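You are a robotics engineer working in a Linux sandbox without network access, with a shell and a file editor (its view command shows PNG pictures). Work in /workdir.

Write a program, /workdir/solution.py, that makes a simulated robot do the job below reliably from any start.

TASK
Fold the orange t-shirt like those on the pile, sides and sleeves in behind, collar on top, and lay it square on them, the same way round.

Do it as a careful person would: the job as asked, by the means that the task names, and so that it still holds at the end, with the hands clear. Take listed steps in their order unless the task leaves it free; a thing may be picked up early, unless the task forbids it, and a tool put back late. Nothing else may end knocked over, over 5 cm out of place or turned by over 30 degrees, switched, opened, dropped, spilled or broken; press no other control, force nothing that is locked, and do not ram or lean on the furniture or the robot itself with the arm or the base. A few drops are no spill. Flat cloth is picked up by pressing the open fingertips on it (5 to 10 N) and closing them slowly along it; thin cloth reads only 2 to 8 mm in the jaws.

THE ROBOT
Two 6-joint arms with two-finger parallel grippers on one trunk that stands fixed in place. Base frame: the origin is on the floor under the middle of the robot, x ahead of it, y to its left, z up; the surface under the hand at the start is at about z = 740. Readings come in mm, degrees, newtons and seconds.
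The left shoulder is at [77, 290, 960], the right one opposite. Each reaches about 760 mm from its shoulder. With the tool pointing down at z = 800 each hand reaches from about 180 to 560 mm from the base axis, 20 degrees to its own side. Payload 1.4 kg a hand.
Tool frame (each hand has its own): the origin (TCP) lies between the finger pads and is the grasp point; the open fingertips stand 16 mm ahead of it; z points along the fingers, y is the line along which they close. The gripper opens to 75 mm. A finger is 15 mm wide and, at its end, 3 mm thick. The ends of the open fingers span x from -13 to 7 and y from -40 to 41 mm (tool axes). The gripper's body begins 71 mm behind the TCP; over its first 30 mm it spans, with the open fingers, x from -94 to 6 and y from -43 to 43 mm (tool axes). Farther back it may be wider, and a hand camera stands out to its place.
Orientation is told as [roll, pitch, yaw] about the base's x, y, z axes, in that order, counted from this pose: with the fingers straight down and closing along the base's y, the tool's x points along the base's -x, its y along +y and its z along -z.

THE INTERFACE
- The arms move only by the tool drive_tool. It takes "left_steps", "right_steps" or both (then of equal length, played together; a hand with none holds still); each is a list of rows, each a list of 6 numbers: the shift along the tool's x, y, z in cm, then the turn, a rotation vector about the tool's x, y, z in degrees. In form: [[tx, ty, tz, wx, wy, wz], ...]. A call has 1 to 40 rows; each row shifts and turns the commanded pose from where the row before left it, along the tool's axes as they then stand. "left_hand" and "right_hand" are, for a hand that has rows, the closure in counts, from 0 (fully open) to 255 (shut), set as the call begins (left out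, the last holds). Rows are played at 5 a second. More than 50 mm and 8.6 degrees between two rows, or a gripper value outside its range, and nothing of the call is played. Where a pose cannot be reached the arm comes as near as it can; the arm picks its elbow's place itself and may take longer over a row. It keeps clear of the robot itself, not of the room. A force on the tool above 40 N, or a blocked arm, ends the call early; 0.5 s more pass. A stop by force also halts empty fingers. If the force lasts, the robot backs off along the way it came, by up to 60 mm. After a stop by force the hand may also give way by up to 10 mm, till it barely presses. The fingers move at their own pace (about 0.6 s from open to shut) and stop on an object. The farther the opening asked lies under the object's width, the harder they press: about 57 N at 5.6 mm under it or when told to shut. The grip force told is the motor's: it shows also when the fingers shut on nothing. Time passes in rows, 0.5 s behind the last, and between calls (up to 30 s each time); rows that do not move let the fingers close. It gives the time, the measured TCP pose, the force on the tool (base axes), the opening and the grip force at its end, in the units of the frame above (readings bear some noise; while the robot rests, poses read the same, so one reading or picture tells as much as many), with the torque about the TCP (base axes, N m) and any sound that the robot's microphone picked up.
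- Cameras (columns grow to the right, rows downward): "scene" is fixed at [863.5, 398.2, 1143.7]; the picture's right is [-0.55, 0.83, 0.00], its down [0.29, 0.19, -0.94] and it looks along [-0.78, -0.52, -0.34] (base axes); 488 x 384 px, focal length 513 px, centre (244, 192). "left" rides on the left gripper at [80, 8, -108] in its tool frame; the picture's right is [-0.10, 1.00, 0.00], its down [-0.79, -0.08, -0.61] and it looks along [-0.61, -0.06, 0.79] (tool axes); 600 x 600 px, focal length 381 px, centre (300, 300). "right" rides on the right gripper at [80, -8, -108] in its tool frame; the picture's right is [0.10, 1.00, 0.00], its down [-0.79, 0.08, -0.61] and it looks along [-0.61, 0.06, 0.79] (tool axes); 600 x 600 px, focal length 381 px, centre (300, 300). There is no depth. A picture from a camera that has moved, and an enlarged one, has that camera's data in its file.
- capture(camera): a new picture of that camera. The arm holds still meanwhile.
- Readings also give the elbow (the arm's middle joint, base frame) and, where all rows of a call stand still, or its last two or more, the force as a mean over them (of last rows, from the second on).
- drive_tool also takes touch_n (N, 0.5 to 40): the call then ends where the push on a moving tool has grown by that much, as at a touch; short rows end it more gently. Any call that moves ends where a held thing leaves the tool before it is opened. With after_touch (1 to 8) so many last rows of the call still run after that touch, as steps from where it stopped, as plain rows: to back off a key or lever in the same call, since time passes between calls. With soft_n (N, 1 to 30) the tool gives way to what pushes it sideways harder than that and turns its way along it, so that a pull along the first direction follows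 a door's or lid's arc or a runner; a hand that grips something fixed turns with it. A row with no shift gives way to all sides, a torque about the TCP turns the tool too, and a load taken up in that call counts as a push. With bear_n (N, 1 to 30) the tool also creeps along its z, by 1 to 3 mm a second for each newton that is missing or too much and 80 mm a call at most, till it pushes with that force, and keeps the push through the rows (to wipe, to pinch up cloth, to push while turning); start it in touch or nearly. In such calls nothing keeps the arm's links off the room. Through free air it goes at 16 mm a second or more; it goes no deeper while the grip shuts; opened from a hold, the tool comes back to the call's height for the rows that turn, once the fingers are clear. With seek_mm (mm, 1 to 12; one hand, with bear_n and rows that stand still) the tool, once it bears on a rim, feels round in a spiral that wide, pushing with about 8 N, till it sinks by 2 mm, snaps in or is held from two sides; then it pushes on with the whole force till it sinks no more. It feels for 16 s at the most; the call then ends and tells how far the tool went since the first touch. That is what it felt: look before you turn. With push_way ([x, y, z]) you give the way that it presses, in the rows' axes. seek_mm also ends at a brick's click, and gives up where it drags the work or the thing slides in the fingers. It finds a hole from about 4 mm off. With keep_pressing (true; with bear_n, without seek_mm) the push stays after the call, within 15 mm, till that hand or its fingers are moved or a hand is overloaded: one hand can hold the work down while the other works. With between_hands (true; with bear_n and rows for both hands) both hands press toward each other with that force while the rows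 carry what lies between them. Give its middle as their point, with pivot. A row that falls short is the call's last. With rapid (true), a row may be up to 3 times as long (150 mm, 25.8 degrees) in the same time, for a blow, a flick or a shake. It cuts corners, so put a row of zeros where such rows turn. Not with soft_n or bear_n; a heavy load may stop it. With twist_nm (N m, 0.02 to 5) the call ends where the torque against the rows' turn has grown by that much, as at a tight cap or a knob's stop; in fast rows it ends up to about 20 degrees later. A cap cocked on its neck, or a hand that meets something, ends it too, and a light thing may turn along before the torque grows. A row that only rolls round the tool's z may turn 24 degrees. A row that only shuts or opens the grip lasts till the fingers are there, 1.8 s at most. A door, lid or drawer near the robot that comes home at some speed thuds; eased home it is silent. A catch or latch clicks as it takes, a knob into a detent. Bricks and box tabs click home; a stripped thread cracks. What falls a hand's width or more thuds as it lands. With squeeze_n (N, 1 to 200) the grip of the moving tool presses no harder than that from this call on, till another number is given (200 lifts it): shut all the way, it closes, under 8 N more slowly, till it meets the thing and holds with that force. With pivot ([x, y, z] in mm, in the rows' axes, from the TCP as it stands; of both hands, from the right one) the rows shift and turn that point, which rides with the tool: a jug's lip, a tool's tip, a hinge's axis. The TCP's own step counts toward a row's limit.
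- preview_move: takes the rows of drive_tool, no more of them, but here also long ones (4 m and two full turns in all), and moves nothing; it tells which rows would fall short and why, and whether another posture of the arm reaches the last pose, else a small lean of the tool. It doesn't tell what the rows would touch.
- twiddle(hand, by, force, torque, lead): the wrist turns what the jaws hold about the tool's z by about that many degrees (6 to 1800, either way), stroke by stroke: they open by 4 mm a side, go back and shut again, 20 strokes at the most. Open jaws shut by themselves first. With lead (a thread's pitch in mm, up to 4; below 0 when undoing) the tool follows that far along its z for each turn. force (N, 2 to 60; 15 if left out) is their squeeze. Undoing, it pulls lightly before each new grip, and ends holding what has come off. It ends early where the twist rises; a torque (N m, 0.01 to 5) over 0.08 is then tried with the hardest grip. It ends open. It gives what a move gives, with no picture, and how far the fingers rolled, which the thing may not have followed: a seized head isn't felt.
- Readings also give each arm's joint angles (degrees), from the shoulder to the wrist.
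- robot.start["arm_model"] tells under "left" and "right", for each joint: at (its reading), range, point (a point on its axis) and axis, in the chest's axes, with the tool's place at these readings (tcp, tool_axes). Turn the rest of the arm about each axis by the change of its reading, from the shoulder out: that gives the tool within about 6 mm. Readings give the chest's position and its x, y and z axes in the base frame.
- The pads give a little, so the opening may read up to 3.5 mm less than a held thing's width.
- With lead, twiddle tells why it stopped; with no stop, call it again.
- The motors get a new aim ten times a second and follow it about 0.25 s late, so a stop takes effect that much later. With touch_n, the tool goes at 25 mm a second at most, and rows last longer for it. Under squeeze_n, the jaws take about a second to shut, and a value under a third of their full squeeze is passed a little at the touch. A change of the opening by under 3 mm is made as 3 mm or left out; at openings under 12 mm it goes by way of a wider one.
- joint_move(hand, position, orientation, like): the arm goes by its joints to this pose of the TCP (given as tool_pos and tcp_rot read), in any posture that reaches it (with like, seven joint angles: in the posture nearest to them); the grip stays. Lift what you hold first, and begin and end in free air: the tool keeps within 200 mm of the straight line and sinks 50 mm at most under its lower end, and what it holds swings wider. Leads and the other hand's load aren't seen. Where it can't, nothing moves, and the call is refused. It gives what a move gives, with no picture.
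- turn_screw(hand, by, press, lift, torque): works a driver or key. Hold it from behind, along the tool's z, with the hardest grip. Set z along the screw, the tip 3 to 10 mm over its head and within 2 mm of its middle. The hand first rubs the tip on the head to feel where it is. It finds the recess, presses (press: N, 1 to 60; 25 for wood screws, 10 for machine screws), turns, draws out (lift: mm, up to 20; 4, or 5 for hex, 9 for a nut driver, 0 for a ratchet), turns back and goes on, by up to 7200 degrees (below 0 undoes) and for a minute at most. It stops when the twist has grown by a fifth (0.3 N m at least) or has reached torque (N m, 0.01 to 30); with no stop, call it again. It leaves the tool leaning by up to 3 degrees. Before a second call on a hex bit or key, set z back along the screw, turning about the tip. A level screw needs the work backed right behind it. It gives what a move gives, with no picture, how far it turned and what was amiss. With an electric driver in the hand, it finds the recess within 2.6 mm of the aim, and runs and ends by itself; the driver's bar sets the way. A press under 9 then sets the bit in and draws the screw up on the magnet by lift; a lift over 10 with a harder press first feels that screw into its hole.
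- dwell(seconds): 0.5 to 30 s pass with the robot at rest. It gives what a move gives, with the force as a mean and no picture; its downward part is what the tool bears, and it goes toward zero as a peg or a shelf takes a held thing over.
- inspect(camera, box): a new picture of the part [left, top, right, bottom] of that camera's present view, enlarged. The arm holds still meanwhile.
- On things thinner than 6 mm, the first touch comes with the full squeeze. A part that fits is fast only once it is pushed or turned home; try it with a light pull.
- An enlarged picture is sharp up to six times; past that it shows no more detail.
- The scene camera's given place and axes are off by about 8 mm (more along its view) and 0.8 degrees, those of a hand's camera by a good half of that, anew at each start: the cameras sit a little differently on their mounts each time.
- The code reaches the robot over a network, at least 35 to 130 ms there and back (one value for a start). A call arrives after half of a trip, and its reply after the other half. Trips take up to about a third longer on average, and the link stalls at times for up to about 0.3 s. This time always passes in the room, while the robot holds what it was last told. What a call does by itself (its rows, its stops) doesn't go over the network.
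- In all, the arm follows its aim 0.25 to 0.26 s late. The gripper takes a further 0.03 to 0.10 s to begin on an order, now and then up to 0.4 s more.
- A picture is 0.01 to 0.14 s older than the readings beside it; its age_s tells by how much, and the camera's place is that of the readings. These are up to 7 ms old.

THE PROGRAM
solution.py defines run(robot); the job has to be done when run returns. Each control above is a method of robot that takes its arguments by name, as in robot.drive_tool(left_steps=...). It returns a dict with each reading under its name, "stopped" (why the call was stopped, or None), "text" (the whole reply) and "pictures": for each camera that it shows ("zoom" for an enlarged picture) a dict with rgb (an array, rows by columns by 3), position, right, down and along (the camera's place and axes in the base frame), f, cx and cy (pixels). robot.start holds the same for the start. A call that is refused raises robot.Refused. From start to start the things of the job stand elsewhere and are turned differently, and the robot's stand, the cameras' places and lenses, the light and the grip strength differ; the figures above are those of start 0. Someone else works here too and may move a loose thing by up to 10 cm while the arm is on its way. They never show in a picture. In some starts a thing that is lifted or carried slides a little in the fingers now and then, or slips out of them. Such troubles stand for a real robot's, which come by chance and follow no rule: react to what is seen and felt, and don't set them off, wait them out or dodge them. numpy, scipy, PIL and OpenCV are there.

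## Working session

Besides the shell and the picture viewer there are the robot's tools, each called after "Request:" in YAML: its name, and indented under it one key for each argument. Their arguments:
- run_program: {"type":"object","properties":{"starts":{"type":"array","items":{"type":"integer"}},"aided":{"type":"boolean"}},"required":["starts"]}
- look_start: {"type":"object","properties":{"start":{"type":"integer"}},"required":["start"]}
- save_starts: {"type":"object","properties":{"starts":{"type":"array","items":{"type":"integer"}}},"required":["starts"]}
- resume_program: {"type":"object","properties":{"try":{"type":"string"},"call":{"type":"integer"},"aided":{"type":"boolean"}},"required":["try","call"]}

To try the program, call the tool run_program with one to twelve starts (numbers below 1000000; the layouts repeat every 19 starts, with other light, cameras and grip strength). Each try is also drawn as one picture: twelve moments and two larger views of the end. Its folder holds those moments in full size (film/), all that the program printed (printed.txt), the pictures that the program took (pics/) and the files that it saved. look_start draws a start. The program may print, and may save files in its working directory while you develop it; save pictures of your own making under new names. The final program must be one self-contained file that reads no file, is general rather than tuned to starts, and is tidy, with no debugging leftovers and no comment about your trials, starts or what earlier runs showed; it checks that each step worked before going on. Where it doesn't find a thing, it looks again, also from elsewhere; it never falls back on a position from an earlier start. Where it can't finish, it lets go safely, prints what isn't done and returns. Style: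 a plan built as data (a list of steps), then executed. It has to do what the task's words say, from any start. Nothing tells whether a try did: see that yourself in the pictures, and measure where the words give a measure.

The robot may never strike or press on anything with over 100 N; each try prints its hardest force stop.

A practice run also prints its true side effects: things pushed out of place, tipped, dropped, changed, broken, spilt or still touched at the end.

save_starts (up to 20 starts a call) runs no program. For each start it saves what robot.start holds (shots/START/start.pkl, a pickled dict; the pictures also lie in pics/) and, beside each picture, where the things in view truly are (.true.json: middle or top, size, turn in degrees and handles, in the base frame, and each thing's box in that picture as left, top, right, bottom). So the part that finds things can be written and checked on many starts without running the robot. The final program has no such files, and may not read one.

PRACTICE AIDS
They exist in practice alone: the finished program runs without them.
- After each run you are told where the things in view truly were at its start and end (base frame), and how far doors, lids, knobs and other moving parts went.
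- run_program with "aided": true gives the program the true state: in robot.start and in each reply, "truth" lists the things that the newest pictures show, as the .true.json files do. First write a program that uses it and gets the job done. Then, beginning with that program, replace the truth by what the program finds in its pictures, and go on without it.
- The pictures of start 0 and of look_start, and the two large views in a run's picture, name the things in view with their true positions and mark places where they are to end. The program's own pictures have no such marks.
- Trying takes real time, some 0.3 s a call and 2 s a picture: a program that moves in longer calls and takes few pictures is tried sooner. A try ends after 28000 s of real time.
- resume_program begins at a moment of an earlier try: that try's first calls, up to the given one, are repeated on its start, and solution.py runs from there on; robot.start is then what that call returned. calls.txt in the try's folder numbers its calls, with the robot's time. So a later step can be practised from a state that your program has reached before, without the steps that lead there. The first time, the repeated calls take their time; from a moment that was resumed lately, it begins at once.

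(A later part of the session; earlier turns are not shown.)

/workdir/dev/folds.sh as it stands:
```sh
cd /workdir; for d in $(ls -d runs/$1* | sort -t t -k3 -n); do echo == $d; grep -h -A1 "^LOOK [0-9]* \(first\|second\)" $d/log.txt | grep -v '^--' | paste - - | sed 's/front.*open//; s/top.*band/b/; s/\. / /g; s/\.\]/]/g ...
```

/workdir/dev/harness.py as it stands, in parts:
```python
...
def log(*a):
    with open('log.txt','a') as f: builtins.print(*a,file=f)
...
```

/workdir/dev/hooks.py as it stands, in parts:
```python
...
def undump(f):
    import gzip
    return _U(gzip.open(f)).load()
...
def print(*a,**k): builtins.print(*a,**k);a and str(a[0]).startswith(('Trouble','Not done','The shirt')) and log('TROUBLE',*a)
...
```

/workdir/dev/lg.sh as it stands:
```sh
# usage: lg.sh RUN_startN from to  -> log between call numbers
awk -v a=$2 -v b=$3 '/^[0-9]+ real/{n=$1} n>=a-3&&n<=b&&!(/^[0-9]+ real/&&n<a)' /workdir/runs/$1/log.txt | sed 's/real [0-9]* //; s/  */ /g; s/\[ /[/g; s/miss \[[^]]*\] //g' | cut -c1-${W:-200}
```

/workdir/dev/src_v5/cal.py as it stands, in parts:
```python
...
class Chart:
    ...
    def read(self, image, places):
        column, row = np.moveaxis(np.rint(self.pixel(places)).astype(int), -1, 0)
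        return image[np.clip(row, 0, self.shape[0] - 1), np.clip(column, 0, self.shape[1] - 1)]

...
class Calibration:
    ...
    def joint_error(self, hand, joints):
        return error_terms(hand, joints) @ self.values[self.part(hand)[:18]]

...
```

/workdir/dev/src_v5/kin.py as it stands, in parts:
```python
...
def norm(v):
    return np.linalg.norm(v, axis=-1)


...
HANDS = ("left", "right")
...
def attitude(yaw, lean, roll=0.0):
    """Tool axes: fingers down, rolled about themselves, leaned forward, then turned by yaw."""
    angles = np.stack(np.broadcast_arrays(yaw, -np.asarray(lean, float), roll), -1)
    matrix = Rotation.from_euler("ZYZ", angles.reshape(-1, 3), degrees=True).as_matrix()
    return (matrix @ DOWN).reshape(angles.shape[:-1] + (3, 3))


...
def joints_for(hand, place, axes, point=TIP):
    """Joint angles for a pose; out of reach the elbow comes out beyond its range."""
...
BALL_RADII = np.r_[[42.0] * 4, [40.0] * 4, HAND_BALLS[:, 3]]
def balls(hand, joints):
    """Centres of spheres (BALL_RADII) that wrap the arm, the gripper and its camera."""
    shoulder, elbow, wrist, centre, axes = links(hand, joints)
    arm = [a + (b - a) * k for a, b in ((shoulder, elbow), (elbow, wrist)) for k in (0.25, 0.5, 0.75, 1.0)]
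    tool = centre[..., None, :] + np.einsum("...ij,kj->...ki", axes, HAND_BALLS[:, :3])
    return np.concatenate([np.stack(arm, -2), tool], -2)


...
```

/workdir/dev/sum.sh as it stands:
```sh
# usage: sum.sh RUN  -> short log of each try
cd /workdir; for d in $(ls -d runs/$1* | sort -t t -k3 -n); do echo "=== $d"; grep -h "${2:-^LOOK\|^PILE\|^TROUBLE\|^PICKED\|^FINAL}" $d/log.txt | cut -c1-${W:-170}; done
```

```bash
cd /workdir; for s in 42 44 58 61; do echo == $s; grep -h "out of reach" runs/031_start$s/log.txt | sed 's/real [0-9]* //; s/  */ /g; s/miss \[[^]]*\] //g; s/F \[[^]]*\] //g; s/approached as far as the arm can//g' | cut -c1-330; done; cat > dev/t19.py <<'E'
exec(open('/workdir/dev/fake.py').read().split("if __name__")[0]);print=builtins.print
for l,r in (([434,-79,753,-3,44],[690,-87,746,-3,45]),([327,58,1110,-172,-38],[217,-92,1212,180,-25])):
    q={h:joints_for(h,np.array(s[:3],float),attitude(s[3],s[4])) for h,s in zip(HANDS,(l,r))}
    a,b=(balls(h,q[h]) for h in HANDS);d=norm(a[:,None]-b)-BALL_RADII[:,None]-BALL_RADII
    print(q,[(round(d.flat[i]),np.unravel_index(i,d.shape)) for i in np.argsort(d.ravel())[:3]])
E
python3 dev/t19.py | sed 's/np.int64//g'
```

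```text
== 42
13 sim 23.2 | l9 [ 327 58 1110 -172 -38] w 75.1 | r9 [ 217 -92 1212 180 -25] w 75.1 left hand out of reach, : row 9 (row 9: the arm would meet the other arm; short by 22.0 mm and 5.0 degrees) right hand out of reach, : row 9 (row 9: the arm would meet the other arm; short by 10.0 mm and 2.0 degrees)
14 sim 23.9 stopped in row 1 (left hand): the arm was blocked (arm near the other arm); the commanded | l1 [ 326 57 1110 -172 -38] w 75.1 | r1 [ 216 -92 1211 180 -25] w 75.1 left hand out of reach, : row 1 (row 1: the arm would meet the other arm; short by 19.0 mm and 5.0 degrees) right hand out of reach, : row 1 (row 1: the arm
24 sim 44.6 | l17 [624 186 873 -69 54] w 3.3 | r17 [413 166 858 1 46] w 3.7 right hand out of reach, : row 4 (row 4: the arm would meet the other arm; short by 13.0 mm and 3.0 degrees) stops so far: 1
25 sim 45.5 | l13 [621 191 914 -66 52] w 3.3 | r13 [417 160 887 3 44] w 3.7 right hand out of reach, : row 1 (row 1: the arm would meet the other arm; short by 17.0 mm and 2.0 degrees) stops so far: 1
== 44
112 sim 248.6 | l1 [672 102 753 14 44] w 20.2 | r1 [290 12 751 0 -12] w 20.2 right hand out of reach, : row 1 (row 1: the arm can't take that pose from this posture; short by 0.0 mm and 3.0 degrees)
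== 58
16 sim 27.2 | l25 [ 327 84 1139 -161 -33] w 35.9 | r25 [ 298 -64 1225 136 -2] w 35.9 left hand out of reach, : row 3 (row 3: the arm would meet the other arm; short by 14.0 mm and 4.0 degrees)
17 sim 28.0 | l22 [ 333 84 1136 -159 -33] w 35.9 | r22 [ 314 -66 1223 126 6] w 35.9 left hand out of reach, : row 1 (row 1: the arm would meet the other arm; short by 20.0 mm and 6.0 degrees)
18 sim 28.8 | l21 [ 345 88 1129 -156 -30] w 35.9 | r21 [ 320 -64 1219 118 11] w 35.9 left hand out of reach, : row 1 (row 1: the arm would meet the other arm; short by 16.0 mm and 5.0 degrees)
98 sim 198.8 | l17 [686 110 804 11 43] w 44.0 | r17 [345 59 804 9 17] w 44.0 left hand out of reach, : row 17 (row 17: the arm would meet the other arm; short by 8.0 mm and 1.0 degrees)
103 sim 210.2 | l15 [666 261 911 0 41] w 3.7 | r15 [303 149 868 29 23] w 3.0 right hand out of reach, : row 8 (row 8: the arm would meet the other arm; short by 14.0 mm and 3.0 degrees)
== 61
90 sim 172.2 | l39 [617 219 906 14 36] w 3.5 | r39 [267 113 892 14 9] w 3.2 right hand out of reach, : row 10 (row 10: the arm would meet the other arm; short by 25.0 mm and 6.0 degrees)
91 sim 173.1 | l30 [624 216 917 14 38] w 3.2 | r30 [267 109 906 16 10] w 3.2 right hand out of reach, : row 1 (row 1: the arm would meet the other arm; short by 24.0 mm and 5.0 degrees)
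92 sim 174.0 | l29 [626 213 960 8 42] w 3.2 | r29 [268 108 915 18 12] w 3.2 right hand out of reach, : row 1 (row 1: the arm would meet the other arm; short by 26.0 mm and 6.0 degrees)
96 sim 185.9 | l16 [ 368 257 1146 115 -37] w 74.9 | r16 [ 367 -23 1216 -73 -41] w 74.9 right hand out of reach, : row 14 (row 14: joint 4 at its end (1 is at the shoulder); short by 22.0 mm and 2.0 degrees)
{'left': array([ 53.1,  50.7,  88.8,   8.7, 122.2,  40.7]), 'right': array([ 22.2,  79.4,  34.8,  23.7, 107.5,  18.4])} [(49, ((8), (4))), (55, ((8), (5))), (62, ((7), (4)))]
{'left': array([  65.6,    2.5,   84.4,   80.7,  126.2, -110.5]), 'right': array([  79.8,   10.5,   36.3,  128.5,  114.6, -101.2])} [(41, ((8), (12))), (45, ((7), (12))), (49, ((8), (14)))]
```

```bash
cd /workdir; cat > dev/t19.py <<'E'
exec(open('/workdir/dev/fake.py').read().split("if __name__")[0]);print=builtins.print
import glob,re
for f in sorted(glob.glob('/workdir/runs/0[23][1-7]_*/log.txt')):
    ls=[l for l in open(f) if 'would meet the other' in l and l.count('| l')+l.count('| r')==2]
    st=sorted(glob.glob(f[:-7]+'state_*'))
    if not ls or not st: continue
    try: j=undump(st[-1])[0]
    except Exception as e: continue
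    last=-9
    for l in ls:
        n=int(l.split()[0])
        if n-last<2: last=n;continue
        last=n
        ss=[np.array(x.split(),float) for x in re.findall(r'\| [lr]\d+ \[([^\]]*)\]',l)]
        if ss[0][2]>1100 and abs(ss[0][3])>120: continue
        q={h:joints_for(h,s[:3],attitude(s[3],s[4])) for h,s in zip(HANDS,ss)};o=[]
        for k in(0,1):
            a,b=(balls(h,q[h]-k*j.rig.calibration.joint_error(h,q[h])) for h in HANDS);d=norm(a[:,None]-b)-BALL_RADII[:,None]-BALL_RADII
            o.append((round(d.min()),*map(int,np.unravel_index(d.argmin(),d.shape))))
        print(f[14:-8],n,*ss,o)
E
python3 dev/t19.py | sed 's/\.//g; s/  */ /g'
```

```text
023_start2 21 [587 165 822 -70 38] [399 262 801 63 44] [(74, 4, 7), (73, 4, 8)]
024_start9 80 [351 -60 840 12 12] [665 -84 836 20 41] [(53, 8, 5), (48, 8, 5)]
024_start9 88 [331 -89 808 -15 17] [683 -98 825 25 44] [(62, 8, 4), (56, 8, 4)]
024_start9 93 [326 -89 747 -16 16] [691 -90 748 30 44] [(66, 7, 3), (61, 7, 3)]
026_start21 81 [670 263 802 17 43] [302 153 797 46 16] [(66, 3, 7), (67, 2, 8)]
026_start24 171 [641 205 885 14 41] [280 89 881 14 11] [(81, 4, 8), (79, 4, 8)]
026_start31 134 [704 87 746 -12 47] [351 163 748 33 45] [(65, 2, 8), (65, 2, 8)]
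026_start31 137 [705 85 769 -12 46] [351 162 748 33 45] [(65, 2, 8), (64, 2, 8)]
026_start36 125 [647 242 903 0 40] [279 129 917 30 24] [(79, 2, 13), (89, 3, 8)]
027_start39 82 [649 275 910 18 41] [295 144 871 17 23] [(75, 2, 8), (71, 2, 8)]
027_start39 129 [692 189 865 15 51] [314 86 854 31 17] [(75, 4, 8), (68, 4, 8)]
027_start43 50 [ 443 -160 837 -2 47] [ 699 -175 845 51 60] [(72, 8, 4), (71, 8, 4)]
027_start46 100 [ 405 -141 842 -2 32] [ 669 -154 865 57 54] [(70, 8, 4), (66, 8, 4)]
031_start42 24 [624 186 873 -69 54] [413 166 858 1 46] [(78, 2, 8), (77, 2, 8)]
031_start54 171 [434 -76 778 6 50] [692 -92 783 18 43] [(70, 8, 4), (74, 8, 4)]
031_start54 177 [432 -78 747 -3 45] [692 -85 744 -4 47] [(54, 8, 4), (57, 8, 4)]
031_start54 181 [433 -79 752 -3 44] [687 -88 764 -3 44] [(57, 8, 4), (59, 8, 4)]
031_start58 98 [686 110 804 11 43] [345 59 804 9 17] [(47, 4, 8), (37, 4, 8)]
031_start58 103 [666 261 911 0 41] [303 149 868 29 23] [(78, 2, 8), (75, 2, 8)]
031_start61 90 [617 219 906 14 36] [267 113 892 14 9] [(64, 4, 7), (68, 4, 8)]
```

```bash
cd /workdir; for a in "42 134 141" "48 80 86" "74 114 120" "58 89 95" "59 85 91"; do set -- $a; echo "== $1"; sh dev/lg.sh 031_start$1 $2 $3 | grep -v "^LOOK\|^##" | awk '/^ \[/{printf "%s", $0; next} /^ ends/||/PICKED/||/l[23][0-9] /{print}' | cut -c1-520; done; sh dev/sum.sh 031 '^LOOK' | awk '/^===/{printf "\n%s ", $2} /^LOOK/{match($0,/held \[[^]]*\]/); printf "%s%s ", substr($3,1,3), substr($0,RSTART+5,RLENGTH-5)}'
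```

```text
== 42
PICKED [3.7, 2.2]
 ends [16. 394.] [2. 401.] [3. 421.] [-7. 431.] [-2. 433.] edges [-149. 84.] [-235. 87.] [-137. 90.] [-171. 85.] [-103. 85.] pr [154.1 2.8]
 [674 280 739 -45 44] [290 174 739 -45 -15] [674 280 889 -30 44] [290 174 889 -45 -30] [430 264 1204 -15 55] [430 -114 1204 0 55]
== 48
PICKED [4.0, 2.5]
83 sim 176.2 | l34 [621 241 751 16 29] F [-0.3 -1.3 1.3] w 4.0 | r34 [252 134 755 -13 -29] F [3.5 2.6 -0.3] w 2.5
 ends [9. 389.] [-5. 394.] [-12. 417.] [-4. 431.] [7. 432.] edges [-149. 83.] [-229. 91.] [-165. 91.] [-197. 83.] [-91. 80.] pr [153.4 3.7]
 [623 237 741 -58 31] [251 121 741 -58 -15] [623 237 891 -58 44] [251 121 891 -58 -15] [430 240 1206 -15 55] [430 -130 1206 0 55]
== 74
PICKED [4.1, 2.7]
117 sim 262.2 | l36 [624 243 746 15 29] F [-1.5 -0.4 1.2] w 3.8 | r36 [253 144 754 -14 -28] F [2.8 0.2 0. ] w 2.4
 ends [20. 438.] [13. 439.] [9. 438.] [8. 350.] [12. 284.] edges [-170. 86.] [-229. 87.] [-153. 77.] [-154. 62.] [-157. 48.] pr [162.7 -1.4]
 [624 239 738 -60 31] [251 137 738 -45 -15] [624 239 888 -60 44] [251 137 888 -45 -15] [430 244 1203 -15 55] [430 -124 1203 0 55]
== 58
PICKED [3.3, 3.0]
92 sim 186.4 | l38 [661 271 755 16 44] F [0.2 -1.4 1.7] w 3.3 | r38 [296 179 756 60 17] F [2.6 2.4 0.2] w 3.0
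95 sim 193.3 | l20 [308 201 1169 108 -37] F [0.6 0.2 1.4] w 75.1 | r20 [409 -90 1262 -94 -53] F [0.6 0.3 1.3] w 75.1
 ends [15. 430.] [8. 431.] [12. 430.] [0. 434.] [3. 416.] edges [-167. 84.] [-222. 85.] [-152. 83.] [-150. 82.] [-148. 80.] pr [152.3 0.8]
 [685 114 740 10 44] [332 53 740 10 16] [691 157 843 -4 44] [313 80 816 26 16] [675 271 934 1 44] [290 159 883 31 24] [677 266 916 1 44] [289 155 870 31 24] [693 189 835 -2 44] [299 100 810 28 8] [709 113 754 -20 44] [310 46 750 10 0]
== 59
PICKED [3.2, 4.0]
88 sim 180.9 | l38 [657 257 750 15 37] F [-1.6 -0.9 1. ] w 3.2 | r38 [285 152 755 60 17] F [1.1 -1.6 0.8] w 4.0
91 sim 192.7 | l22 [321 214 1182 110 -39] F [0. -0.3 0.7] w 75.0 | r22 [384 -148 1205 -102 -51] F [2. 0.1 1.4] w 75.0
 ends [16. 425.] [7. 427.] [17. 431.] [-2. 428.] [1. 424.] edges [-166. 86.] [-232. 84.] [-150. 82.] [-144. 82.] [-144. 84.] pr [154.2 2.1]
 [675 258 738 -46 44] [303 164 738 -46 -15] [675 258 888 -31 44] [303 164 888 -46 -30] [430 247 1203 -15 55] [430 -117 1203 0 55]

runs/031_start42 fin[] spr[None] spr[1] spr[-1] spr[0] spr[1] spr[-1] fir[] spr[1] spr[-1] fir[] sec[] 
runs/031_start44 fin[] spr[None] spr[-1] spr[1] spr[0] spr[-1] fir[] sec[] 
runs/031_start48 fin[] spr[None] spr[-1] spr[1] spr[0] fir[] spr[1] spr[-1] spr[None] spr[1] spr[-1] spr[None] 
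runs/031_start50 fin[] spr[None] fir[] spr[1] spr[-1] fir[] sec[] 
runs/031_start54 fin[] spr[None] spr[-1] spr[1] spr[None] spr[-1] spr[1] spr[0] fir[] spr[1] spr[-1] spr[0] 
runs/031_start56 fin[] spr[None] spr[-1] spr[1] spr[0] spr[-1] spr[1] spr[0] fir[] sec[] 
runs/031_start58 fin[] spr[None] spr[None] fir[-1] spr[1] fir[] sec[] 
runs/031_start59 fin[] spr[None] spr[None] spr[-1] spr[1] fir[] sec[1] 
runs/031_start61 fin[] spr[None] spr[1] spr[-1] spr[0] fir[] sec[1] spr[-1] spr[None] fir[] sec[] 
runs/031_start74 fin[] spr[None] spr[-1] fir[] spr[1] spr[-1] spr[0] fir[] spr[1] spr[-1] fir[] sec[] 
```

```bash
cd /workdir; wc -l src/*.py; cat src/job.py
```

```text
  283 src/cal.py
  146 src/carry.py
  450 src/job.py
  179 src/kin.py
  104 src/look.py
   25 src/plan.py
  227 src/rig.py
  205 src/shirt.py
 1619 total
# ---------------------------------------------------------------- the folds, as ways for the hands

HELD_EDGE, HANGING_HEIGHT = 406.0, 465.0
FOLD_ENDS = (43.0, 400.0)
HALF_INSET, HALF_OPENING, ALL_LAYERS = 37.0, 68.0, 5.0


def moved(places, shift=0.0, stretch=0.0):
    apart = unit(places["left"] - places["right"])
    return {hand: place + shift + SIDE[hand] * apart * stretch / 2 for hand, place in places.items()}


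def side_fold_way(places, inward, z, sizes=(1.0, 1.0)):
    """Lifts the fold line till the side hangs free, and brings it back so that the side goes under."""
    sizes = dict(zip(places, sizes))
    return [station(moved({hand: places[hand] + inward * shift * sizes[hand] for hand in HANDS}, 0, stretch),
                    {hand: z + height * sizes[hand] for hand in HANDS}, care) for shift, height, stretch, care in
            ((0, 0, 0, 3), (40, 100, 28, 0.3), (150, 188, 42, 0.1), (145, 170, 44, 0.1), (70, 92, 46, 0.3), (-4, 13, 46, 2))]


def carried_fold_way(places, inward, new_places, new_inward, z):
    """The same fold, but the whole shirt is lifted by its line and laid out anew in another place."""
    sag = norm(new_places["left"] - new_places["right"]) - norm(places["left"] - places["right"])
    stops = ((moved(places, 0, sag - 10), inward, 90, 365), (new_places, new_inward, 365, 365), (new_places, new_inward, 355, 325))
    hanging = [station(reachable(moved(spots, towards * shift, 46), z + height), z + height, 0.05)
               for spots, towards, shift, height in stops]
    return side_fold_way(places, inward, z)[:2] + hanging + side_fold_way(new_places, new_inward, z)[3:]


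def spreading_way(frame, width, z):
    """Sets the lower end of the hanging shirt down and draws it out, so that the held edge ends at the frame's hem."""
    line = frame.angle + (90 if frame.up[0] > 0 else -90)
    return [station(reachable(abreast(frame.place([down, 0]), line, width), z + height), z + height, care) for down, height, care in
            ((-50, HANGING_HEIGHT, 0.1), (-45, 415, 0.1), (200, 205, 0.1), (340, 78, 0.3), (HELD_EDGE, 22, 1))]


def half_fold_way(places, z):
    """Lifts the strip by its middle till both halves hang."""
    return [station(places, z, 3), station(moved(places, 0, 6), z + 110, 1), station(moved(places, 0, 12), z + 265, 0.6)]


LAYING = ((15, 258, 0.2), (0, 220, 0.2), (88, 140, 0.3), (166, 64, 0.5), (205, 26, 0.8))
SWINGING = ((130, 262, 0.5), (185, 262, 0.5), (240, 262, 0.5), (185, 262, 0.5), (130, 250, 0.5), (135, 135, 0.5),
            (172, 64, 0.5), (205, 26, 0.8))


def laying_way(width, pile, stops):
    """Sets the hanging collar down at the pile's collar and lays the rest toward its other end."""
    return [station(abreast(pile.frame.place([down, pile.box[1].mean()]), pile.frame.angle + 90, width), pile.top + height, care)
            for down, height, care in stops]


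def reach_at(z):
    return np.interp(z, [762, 770, 790, 810, 850, 900, 1000, 1100, 1250], [664, 690, 700, 728, 760, 776, 776, 762, 705])


def within_reach(hand, place, z, back):
    """The place, drawn back along a direction as far as the hand's reach at that height asks for."""
    trail = place + np.outer(np.arange(0, 400, 2), back)
    return trail[np.maximum(distance(hand, trail), reach_at(z)).argmin()]


def reachable(places, z):
    """The places, moved till the hands reach them at that height and what hangs from them misses the trunk."""
    found = {}
    for hand, place in places.items():
        trail = within_reach(hand, place, z, -way(0)) + np.outer(np.arange(0, 400, 2), way(0))
        found[hand] = trail[((trunk_distance(at_height(trail, 860.0)) > 50) & (distance(hand, trail) > 180)).argmax()]
    return found


def best_frames(angles, margins_of):
    """For each heading the cost and the frame in which a list of margins (mm) is met best; the cheapest first."""
    middles, found = grid(np.arange(260, 600, 10), np.arange(-350, 450, 10)), []
    for angle in angles:
        margins = margins_of(lambda *own: middles + Frame((0, 0), angle, MIDDLE).place(own), angle)
        cost = sum(np.exp(np.minimum(-margin / 14, 30)) for margin in margins)
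        found.append((cost.min(), Frame(middles[cost.argmin()], angle, MIDDLE)))
    return sorted(found, key=lambda one: one[0])


def fold_hands(angle):
    """The hands that take a fold line's collar end and hem end, for a shirt with that heading."""
    return HANDS if way(angle)[1] > 0 else HANDS[::-1]


def first_side(angle):
    return 1 if way(angle)[1] > 0 else -1


def fold_places(frame, line, hands):
    """Where those hands take the ends of a fold line, and the direction from it to the shirt's middle."""
    return dict(zip(hands, frame.place(line))), -np.sign(line[0][1]) * frame.left


def find_work_place(table, pile):
    """The frame in which the shirt is best folded: on the table, off the pile and with all folds in reach."""
    def margins_of(at, angle):
        (upper, lower), first = fold_hands(angle), first_side(angle)
        yield from (pinch_margin(upper, at(45, -76 * first), angle), pinch_margin(lower, at(400, -76 * first), angle),
                    pinch_margin(upper, at(20, 76 * first), angle), at(425, 76 * first)[:, 0] - 212,
                    table.inside(at(400, -76 * first)) - 25, pile.gap(at(212, 0)) - 190, 150 - np.abs(at(212, 0)[:, 1]), 50 - abs(angle))
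        for side, hand in zip((1, -1), HANDS):
            yield from (pinch_margin(hand, at(220, 55 * side), angle + 90), table.inside(at(424, 90 * side)) + 22,
                        table.inside(at(20, 90 * side)) + 12, table.inside(at(424, BODY_SIDE * side)) + 70,
                        pile.gap(at(424, 130 * side)), pile.gap(at(424, 90 * side)) - 25, pile.gap(at(15, 90 * side)) - 25,
                        pile.gap(at(280, 130 * side)), pile.gap(at(150, 200 * side)))

    checked = []
    for cost, frame in best_frames(np.r_[-72:-10:8, 16:73:8], margins_of)[:5]:
        side, z = -first_side(frame.angle), pile.bottom
        ways = (side_fold_way(*fold_places(frame, [[45, 76 * side], [400, 76 * side]], fold_hands(frame.angle)), z),
                half_fold_way({hand: frame.place([220, 55 * SIDE[hand]]) for hand in HANDS}, z))
        try:
            checked.append((cost + sum(Carry(stations, pile.floor).cost for stations in ways) / 3, frame))
        except Trouble:
            continue
    if not checked:
        raise Trouble("there is no place where both hands could fold the shirt")
    return min(checked, key=lambda one: one[0])[1]


def spreading_places(table, pile, width, toward, slant):
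    """Frames in which to lay the shirt out, toward the robot or away, with its loose end slanting to a side (or 0)."""
    def margins_of(at, angle):
        for hand in HANDS:
            side = SIDE[hand] if toward else -SIDE[hand]
            first, last = at(-45, side * width / 2), at(HELD_EDGE, side * width / 2)
            yield from (reach_at(pile.bottom + 430) + 10 - distance(hand, first), distance(hand, first) - 170, first[:, 0] - 180,
                        reach_at(pile.bottom + 22) - distance(hand, last), distance(hand, last) - 200, last[:, 0] - 225,
                        pile.gap(last) - 35, pile.gap(at(212, 205 * side)), pile.gap(at(60, 205 * side)),
                        pile.gap(at(212 + 90 * side, 0)) - 100, table.inside(last) + 10, table.inside(at(20, 90 * side)),
                        pinch_margin(hand, at(30, 130 * side)), 355 * way(angle)[1] * slant - 100 * abs(slant))

    return [frame for _, frame in best_frames(np.arange(-30, 31, 5) + (0 if toward else 180), margins_of)[:5]]


# ---------------------------------------------------------------- the job

class Unseen(Trouble):
    """The shirt is in none of the shots."""


class Job:
    def __init__(self, robot):
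        self.rig = Rig(robot)
        self.table = self.pile = self.work_place = self.shirt = None
        self.folded, self.trailing, self.edges_held, self.laid = [], None, [], False

    @property
    def z(self):
        return self.rig.table_z

    # ---- looking

    def survey(self):
        """Looks the table over, calibrates the hands on it and finds the pile and the shirt."""
        rig, shots = self.rig, []
        if not rig.calibration.shots:
            shots += [rig.shot_of(hand, rig.robot.start["pictures"][hand]) for hand in HANDS]
        rig.travel(dict.fromkeys(HANDS, OVERLOOK), FULL_OPENING)
        shots += [rig.shoot(hand) for hand in HANDS]
        for ahead, aside in ((430, 280), (200, 600), (750, 200)):
            for side in (1, -1):
                shots += look_at(rig, around((ahead, aside * side), 380))
            rig.calibration.refine()
            self.pile = self.pile_in(shots)
            if self.pile:
                break
        else:
            raise Trouble("the pile is not to be seen")
        self.table = Table(shots, self.z)
        self.work_place = find_work_place(self.table, self.pile)

    def pile_in(self, shots):
        """Adds close shots of one patch of cloth after the other, till one of them proves to be the pile."""
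        table, view = Table(shots, self.z), TopView(shots, TABLE_CHART, self.z + 35)
        patches = [Cloth(view, mask) for mask in patches_of(view, table)[:3]]
        for patch in sorted(patches, key=lambda cloth: -cloth.print_score):
            close = look_at(self.rig, around(patch.middle, 190))
            shots += close
            try:
                return Pile(close, patch.middle, Table(shots, self.z), self.z)
            except Trouble:
                continue
        return None

    def find_shirt(self):
        """Looks for the shirt on the table; where it is not there, it can only lie on the pile."""
        try:
            self.look(self.work_place.place(MIDDLE), 300)
        except Unseen:
            spots = self.pile.frame.place(grid([120, 185], [-45, 0, 45]))
            self.fetch(spots, self.pile.top + 12)

    def shirt_in(self, shots, chart):
        view = TopView(shots, chart, self.z + 6 + 4 * len(self.folded), self.pile.corners(9))
        masks = patches_of(view, self.table)
        if not masks:
            raise Unseen("the shirt is not to be seen")
        return Cloth(view, masks[0], self.folded)

    def look(self, centre, radius):
        """Finds the shirt about that place, with more shots for as long as a part of its rim is out of sight."""
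        shots, wanted, self.shirt = [], around(centre, radius), None
        for elsewhere in ((430, 300), (430, -300), (650, 0), None):
            shots += look_at(self.rig, wanted)
            self.pile.follow(shots[-2:])
            try:
                rough = self.shirt_in(shots, TABLE_CHART)
            except Unseen:
                if elsewhere is None:
                    raise
                wanted = around(elsewhere, 380)
                continue
            self.shirt = self.shirt_in(shots, chart_around(rough.middle, 400))
            unseen = self.shirt.unseen_rim()
            unseen = unseen[(self.table.inside(unseen) > 12) & (self.pile.gap(unseen) > 45)]
            if len(unseen) < 3:
                return
            wanted = np.vstack([around(spot, 70)[::5] for spot in unseen[::len(unseen) // 6 + 1]])

    # ---- spreading the shirt out

    def in_the_open(self, places, margin):
        return (self.table.inside(places) > margin) & (self.pile.gap(places) > margin + 21)

    def band_is_flat(self):
        """Whether the middle band of the shirt, which will show in the end, lies flat with its front up."""
        shirt, sides = self.shirt, (-56, 0, 56)
        if shirt is None or shirt.frame is None:
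            return False
        collar, hem = np.array([shirt.ends(side) for side in sides]).T
        hem_shows = self.in_the_open(shirt.frame.place([[SHIRT_LENGTH, side] for side in sides]), 0)
        return bool(np.all(np.abs(collar - [1, 11, 1]) < 18) and np.all(np.abs(hem[hem_shows] - SHIRT_LENGTH - 4) < 24)
                    and np.all(np.abs(shirt.print_offset) < [25, 20]))

    def side_is_spread(self, side, least=120):
        return all(self.shirt.edge(side, down) > least for down in (80, 150, 250, 370)
                   if self.in_the_open(self.shirt.frame.place([down, 130 * side]), 0))

    def is_spread(self):
        if not self.band_is_flat():
            return False
        first = first_side(self.work_place.angle)
        return self.side_is_spread(first) and self.side_is_spread(-first, 85)

    def free_rim(self):
        """Places just inside the shirt's rim where the fingers can press on the table."""
        points = self.shirt.inset(18)
        points = points[self.in_the_open(points, 14)]
        if not len(points):
            raise Trouble("no part of the shirt lies free on the table")
        return points

    def corner_pairs(self, leading=None, line=None, width=150):
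        """Places for the hands, the best first: the two corners that lead in a direction, or else the cloth's two ends.

        They lie at least that width apart; with a line, the left hand's place lies that far along it from the other.
        """
        points = self.free_rim()
        lines = points[:, None] - points
        merit = norm(lines) if leading is None else (points[:, None] + points) @ leading + 0.8 * np.abs(lines @ across(leading))
        fits = (np.outer(*(pinch_margin(hand, points) > 0 for hand in HANDS)) & (lines[..., 1] > -0.35 * norm(lines))
                & ((norm(lines) if line is None else lines @ line) > width))
        if leading is not None:
            fits &= merit > merit.max(initial=-np.inf) - 120
        for _ in range(6):
            if fits.any():
                pair = points[list(np.unravel_index(np.where(fits, merit + 0.05 * lines[..., 1], -np.inf).argmax(), fits.shape))]
                fits &= ~np.outer(*(norm(points - place) < 25 for place in pair))
                yield dict(zip(HANDS, pair))

    def holds(self):
        """Edges of the shirt with places for the hands, the best first: its sides (1 and -1) and its hem (0) take turns."""
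        frame, first = self.shirt.frame, first_side(self.work_place.angle)
        if frame:
            easier = 1 if frame.left[1] > 0 else -1
            for edge in [edge for edge in (first * easier, -first * easier, 0) if edge not in self.edges_held[-2:]] + [0]:
                pairs = self.corner_pairs(edge * frame.left, first * frame.up, 220) if edge else self.corner_pairs(-frame.up)
                yield from ((edge, places) for places in pairs)
        if self.trailing is not None:
            for leading in (self.trailing, across(self.trailing), -across(self.trailing)):
                yield from ((None, places) for places in self.corner_pairs(leading, width=240))
        yield from ((None, places) for places in self.corner_pairs())

    def pull_taut(self, stop):
        """Moves the hands apart till the cloth pulls on them, and gives the width at which it just hangs straight."""
        rig = self.rig
        widths = np.arange(stop[4], 640, 35)
        carry = Carry([np.r_[stop[:4], width, stop[5:]] for width in widths], self.pile.floor, 90, HANDS, rig.held(HANDS))
        for index, width in enumerate(widths):
            if index:
                carry.go_to(rig, index)
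            pull = (rig.force("right") - rig.force("left"))[:2] @ way(stop[3]) / 2
            if pull > 2.6:
                break
        return width - min(45, 9 * max(pull - 1.5, 0))

    def spread(self):
        """Takes the shirt up by two corners, lets it hang and lays it out with its print on top."""
        rig, shirt, z, floor = self.rig, self.shirt, self.z, self.pile.floor
        above = np.array([430.0, self.work_place.place(MIDDLE)[1] / 2])
        self.folded = []
        for edge, places in self.holds():
            hanging = abreast(above, 90, norm(places["left"] - places["right"]) - 20)
            try:
                carry = Carry([station(places, z, 1), station(places, z + 150, 0.1), station(hanging, z + HANGING_HEIGHT, 0.5)], floor, 90)
                break
            except Trouble:
                continue
        else:
            return self.fetch(self.free_rim(), z)
        self.edges_held.append(edge)
        self.trailing = None
        top_faces_away = (carry.stations[0, :2] - shirt.middle) @ across(way(carry.stations[0, 3])) > 0
        carry.pick_up(rig, 36)
        carry.go_to(rig, -1)
        width = self.pull_taut(carry.stations[-1])
        frames = spreading_places(self.table, self.pile, width, top_faces_away == shirt.front_up,
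                                  first_side(self.work_place.angle) * (edge == 0))
        hanging = station(abreast(above, 90, width), z + HANGING_HEIGHT)
        carry = first_carry(([hanging] + spreading_way(frame, width, z) for frame in frames), floor, 90, HANDS, rig.held(HANDS))
        carry.lay_down(rig, 30)
        first, last = carry.stations[[1, -1], :2]
        self.trailing = unit(first - last)
        self.look(last + 200 * self.trailing, 320)

    # ---- folding

    def sides_are_folded(self, count):
        def is_right(side):
            if side not in self.folded:
                return self.side_is_spread(side)
            return all(abs(self.shirt.edge(side, down) - STRIP_SIDE) < 22 for down in range(60, 390, 40))

        return len(self.folded) == count and self.band_is_flat() and is_right(1) and is_right(-1)

    def fold_first_side(self):
        """Folds a side, with its sleeve, in behind while it takes the shirt to the work place."""
        side, half = first_side(self.work_place.angle), self.pile.size[1] / 2
        if abs(wrap(self.shirt.frame.angle - self.work_place.angle)) > 105:
            return self.spread()
        self.tuck_under(side, [half - 14 + side * np.clip(self.shirt.print_offset[1], -6, 6), half - 14], self.work_place)

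    def fold_second_side(self):
        side, width = -self.folded[0], self.pile.size[1]
        self.tuck_under(side, [width - less - np.mean([self.shirt.edge(-side, down) for down in downs])
                               for less, downs in ((15, (70, 110, 150)), (28, (290, 330, 370)))])

    def tuck_under(self, side, outs, new_frame=None):
        """Folds a side under, along a line that lies that far out at the collar and at the hem."""
        line = np.array([[self.shirt.ends(side * out)[end] + (22, -24)[end], side * out] for end, out in enumerate(outs)])
        hands = fold_hands(self.work_place.angle)
        here = fold_places(self.shirt.frame, line, hands)
        try:
            carry = Carry(carried_fold_way(*here, *fold_places(new_frame, np.c_[FOLD_ENDS, line[:, 1]], hands), self.z) if new_frame
                          else side_fold_way(*here, self.z, (1.03, 0.76)), self.pile.floor)
        except Trouble:
            return self.spread()
        carry.pick_up(self.rig, 44)
        self.trailing, self.edges_held = None, []
        carry.lay_down(self.rig, 20)
        self.folded = [side] if new_frame else [-side, side]
        self.look((new_frame or self.shirt.frame).place(MIDDLE), 290)

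    def fold_and_lay(self):
        """Lifts the strip by its middle, so that the lower half goes behind, and lays it on the pile."""
        shirt, rig = self.shirt, self.rig
        self.pile = pile = Pile(look_at(rig, around(self.pile.middle, 190)), self.pile.middle, self.table, self.z)
        down = shirt.ends(0)[0] - 11 + pile.size[0] + 8
        places = {hand: shirt.frame.place([down, SIDE[hand] * (shirt.edge(SIDE[hand], down) - HALF_INSET)]) for hand in HANDS}
        lift = half_fold_way(places, self.z)
        try:
            carry, swings = Carry(lift + laying_way(lift[-1][4], pile, LAYING), pile.floor), False
        except Trouble:
            carry, swings = Carry(lift + laying_way(lift[-1][4], pile, SWINGING), pile.floor, rapid=len(SWINGING) + 1), True
        carry.pick_up(rig, HALF_OPENING)
        if min(map(rig.width, HANDS)) < ALL_LAYERS:
            self.let_go(HANDS)
            carry.pick_up(rig, HALF_OPENING)
        self.folded, self.shirt = [], None
        carry.go_to(rig, len(lift) - 1, 140)
        carry.go_to(rig, len(lift), 140)
        if swings:
            rig.robot.dwell(seconds=1.5)
            carry.swing_to(rig, -3)
        carry.lay_down(rig)
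        self.laid = self.lies_square(look_at(rig, around(pile.middle, 190)))

    def lies_square(self, shots):
        """Whether the shots show the shirt's print above the pile's, with no cloth sticking out."""
        pile = self.pile
        height, frame = locate_print(shots, pile.middle, pile.top + 30)
        if frame is None:
            return False
        view = TopView(shots, chart_around(pile.middle, 260), pile.top + 15)
        rim = rim_of(patches_of(view, self.table)[0], view.chart)[0]
        offset = pile.frame.own(frame.place(PRINT_MIDDLE)) - PRINT_MIDDLE
        return bool(height > pile.top + 8 and np.abs(offset).max() < 28 and abs(wrap(frame.angle - pile.frame.angle)) < 12
                    and pile.gap(rim).max() < 28)

    # ---- after trouble

    def fetch(self, points, z):
        """Takes the shirt by one of these points with one hand, where both cannot get at it."""
        merits = {hand: np.minimum(pinch_margin(hand, points), 40) * 5 + norm(points - points.mean(0)) for hand in HANDS}
        hand = max(HANDS, key=lambda one: merits[one].max())
        place = points[merits[hand].argmax()]
        Carry([station({hand: place}, z + height) for height in (0, 60)], self.pile.floor, 0, (hand,)).pick_up(self.rig, 40)
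        self.draw_out(hand)

    def draw_out(self, hand):
        """Lays what one hand holds out in a line across the work place."""
        rig, middle = self.rig, self.work_place.place(MIDDLE)
        place, onward = pose_of(hand, rig.joints(hand))[0], way(62 * SIDE[hand])
        stops = [(place[:2], place[2] - self.z + 10), (place[:2], 380), (middle - 230 * onward, 500),
                 (middle - 230 * onward, 440), (middle, 220), (middle + 240 * onward, 30)]
        self.folded, self.trailing = [], None
        Carry([station(reachable({hand: spot}, self.z + height), self.z + height) for spot, height in stops],
              self.pile.floor, 0, (hand,), rig.held((hand,))).lay_down(rig, 36)
        self.look(middle, 340)

    def let_go(self, hands):
        rig = self.rig
        rig.set_fingers(hands, 36)
        lifted = {hand: shifted(hand, rig.joints(hand), 50 * UP) for hand in hands}
        if all(slack(joints) > 0 for joints in lifted.values()):
            rig.follow({hand: joints[None] for hand, joints in lifted.items()})

    def recover(self):
        """Puts down whatever the hands still hold, and looks again."""
        rig = self.rig
        holding = [hand for hand in HANDS[::-1] if holds_cloth(rig, hand) and rig.tip(hand)[2] > self.z + 40][:1]
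        self.let_go([hand for hand in HANDS if hand not in holding])
        if holding:
            rig.travel({OTHER[holding[0]]: PARKED})
            self.draw_out(holding[0])
        elif self.work_place:
            self.look(self.work_place.place(MIDDLE), 340)

    def attempt(self, action):
        """Does a step; after trouble it gets the hands free again."""
        for next_action in (action, Job.recover, Job.recover):
            try:
                return next_action(self)
            except Trouble as trouble:
                print("Trouble:", trouble)
        self.shirt = None
```

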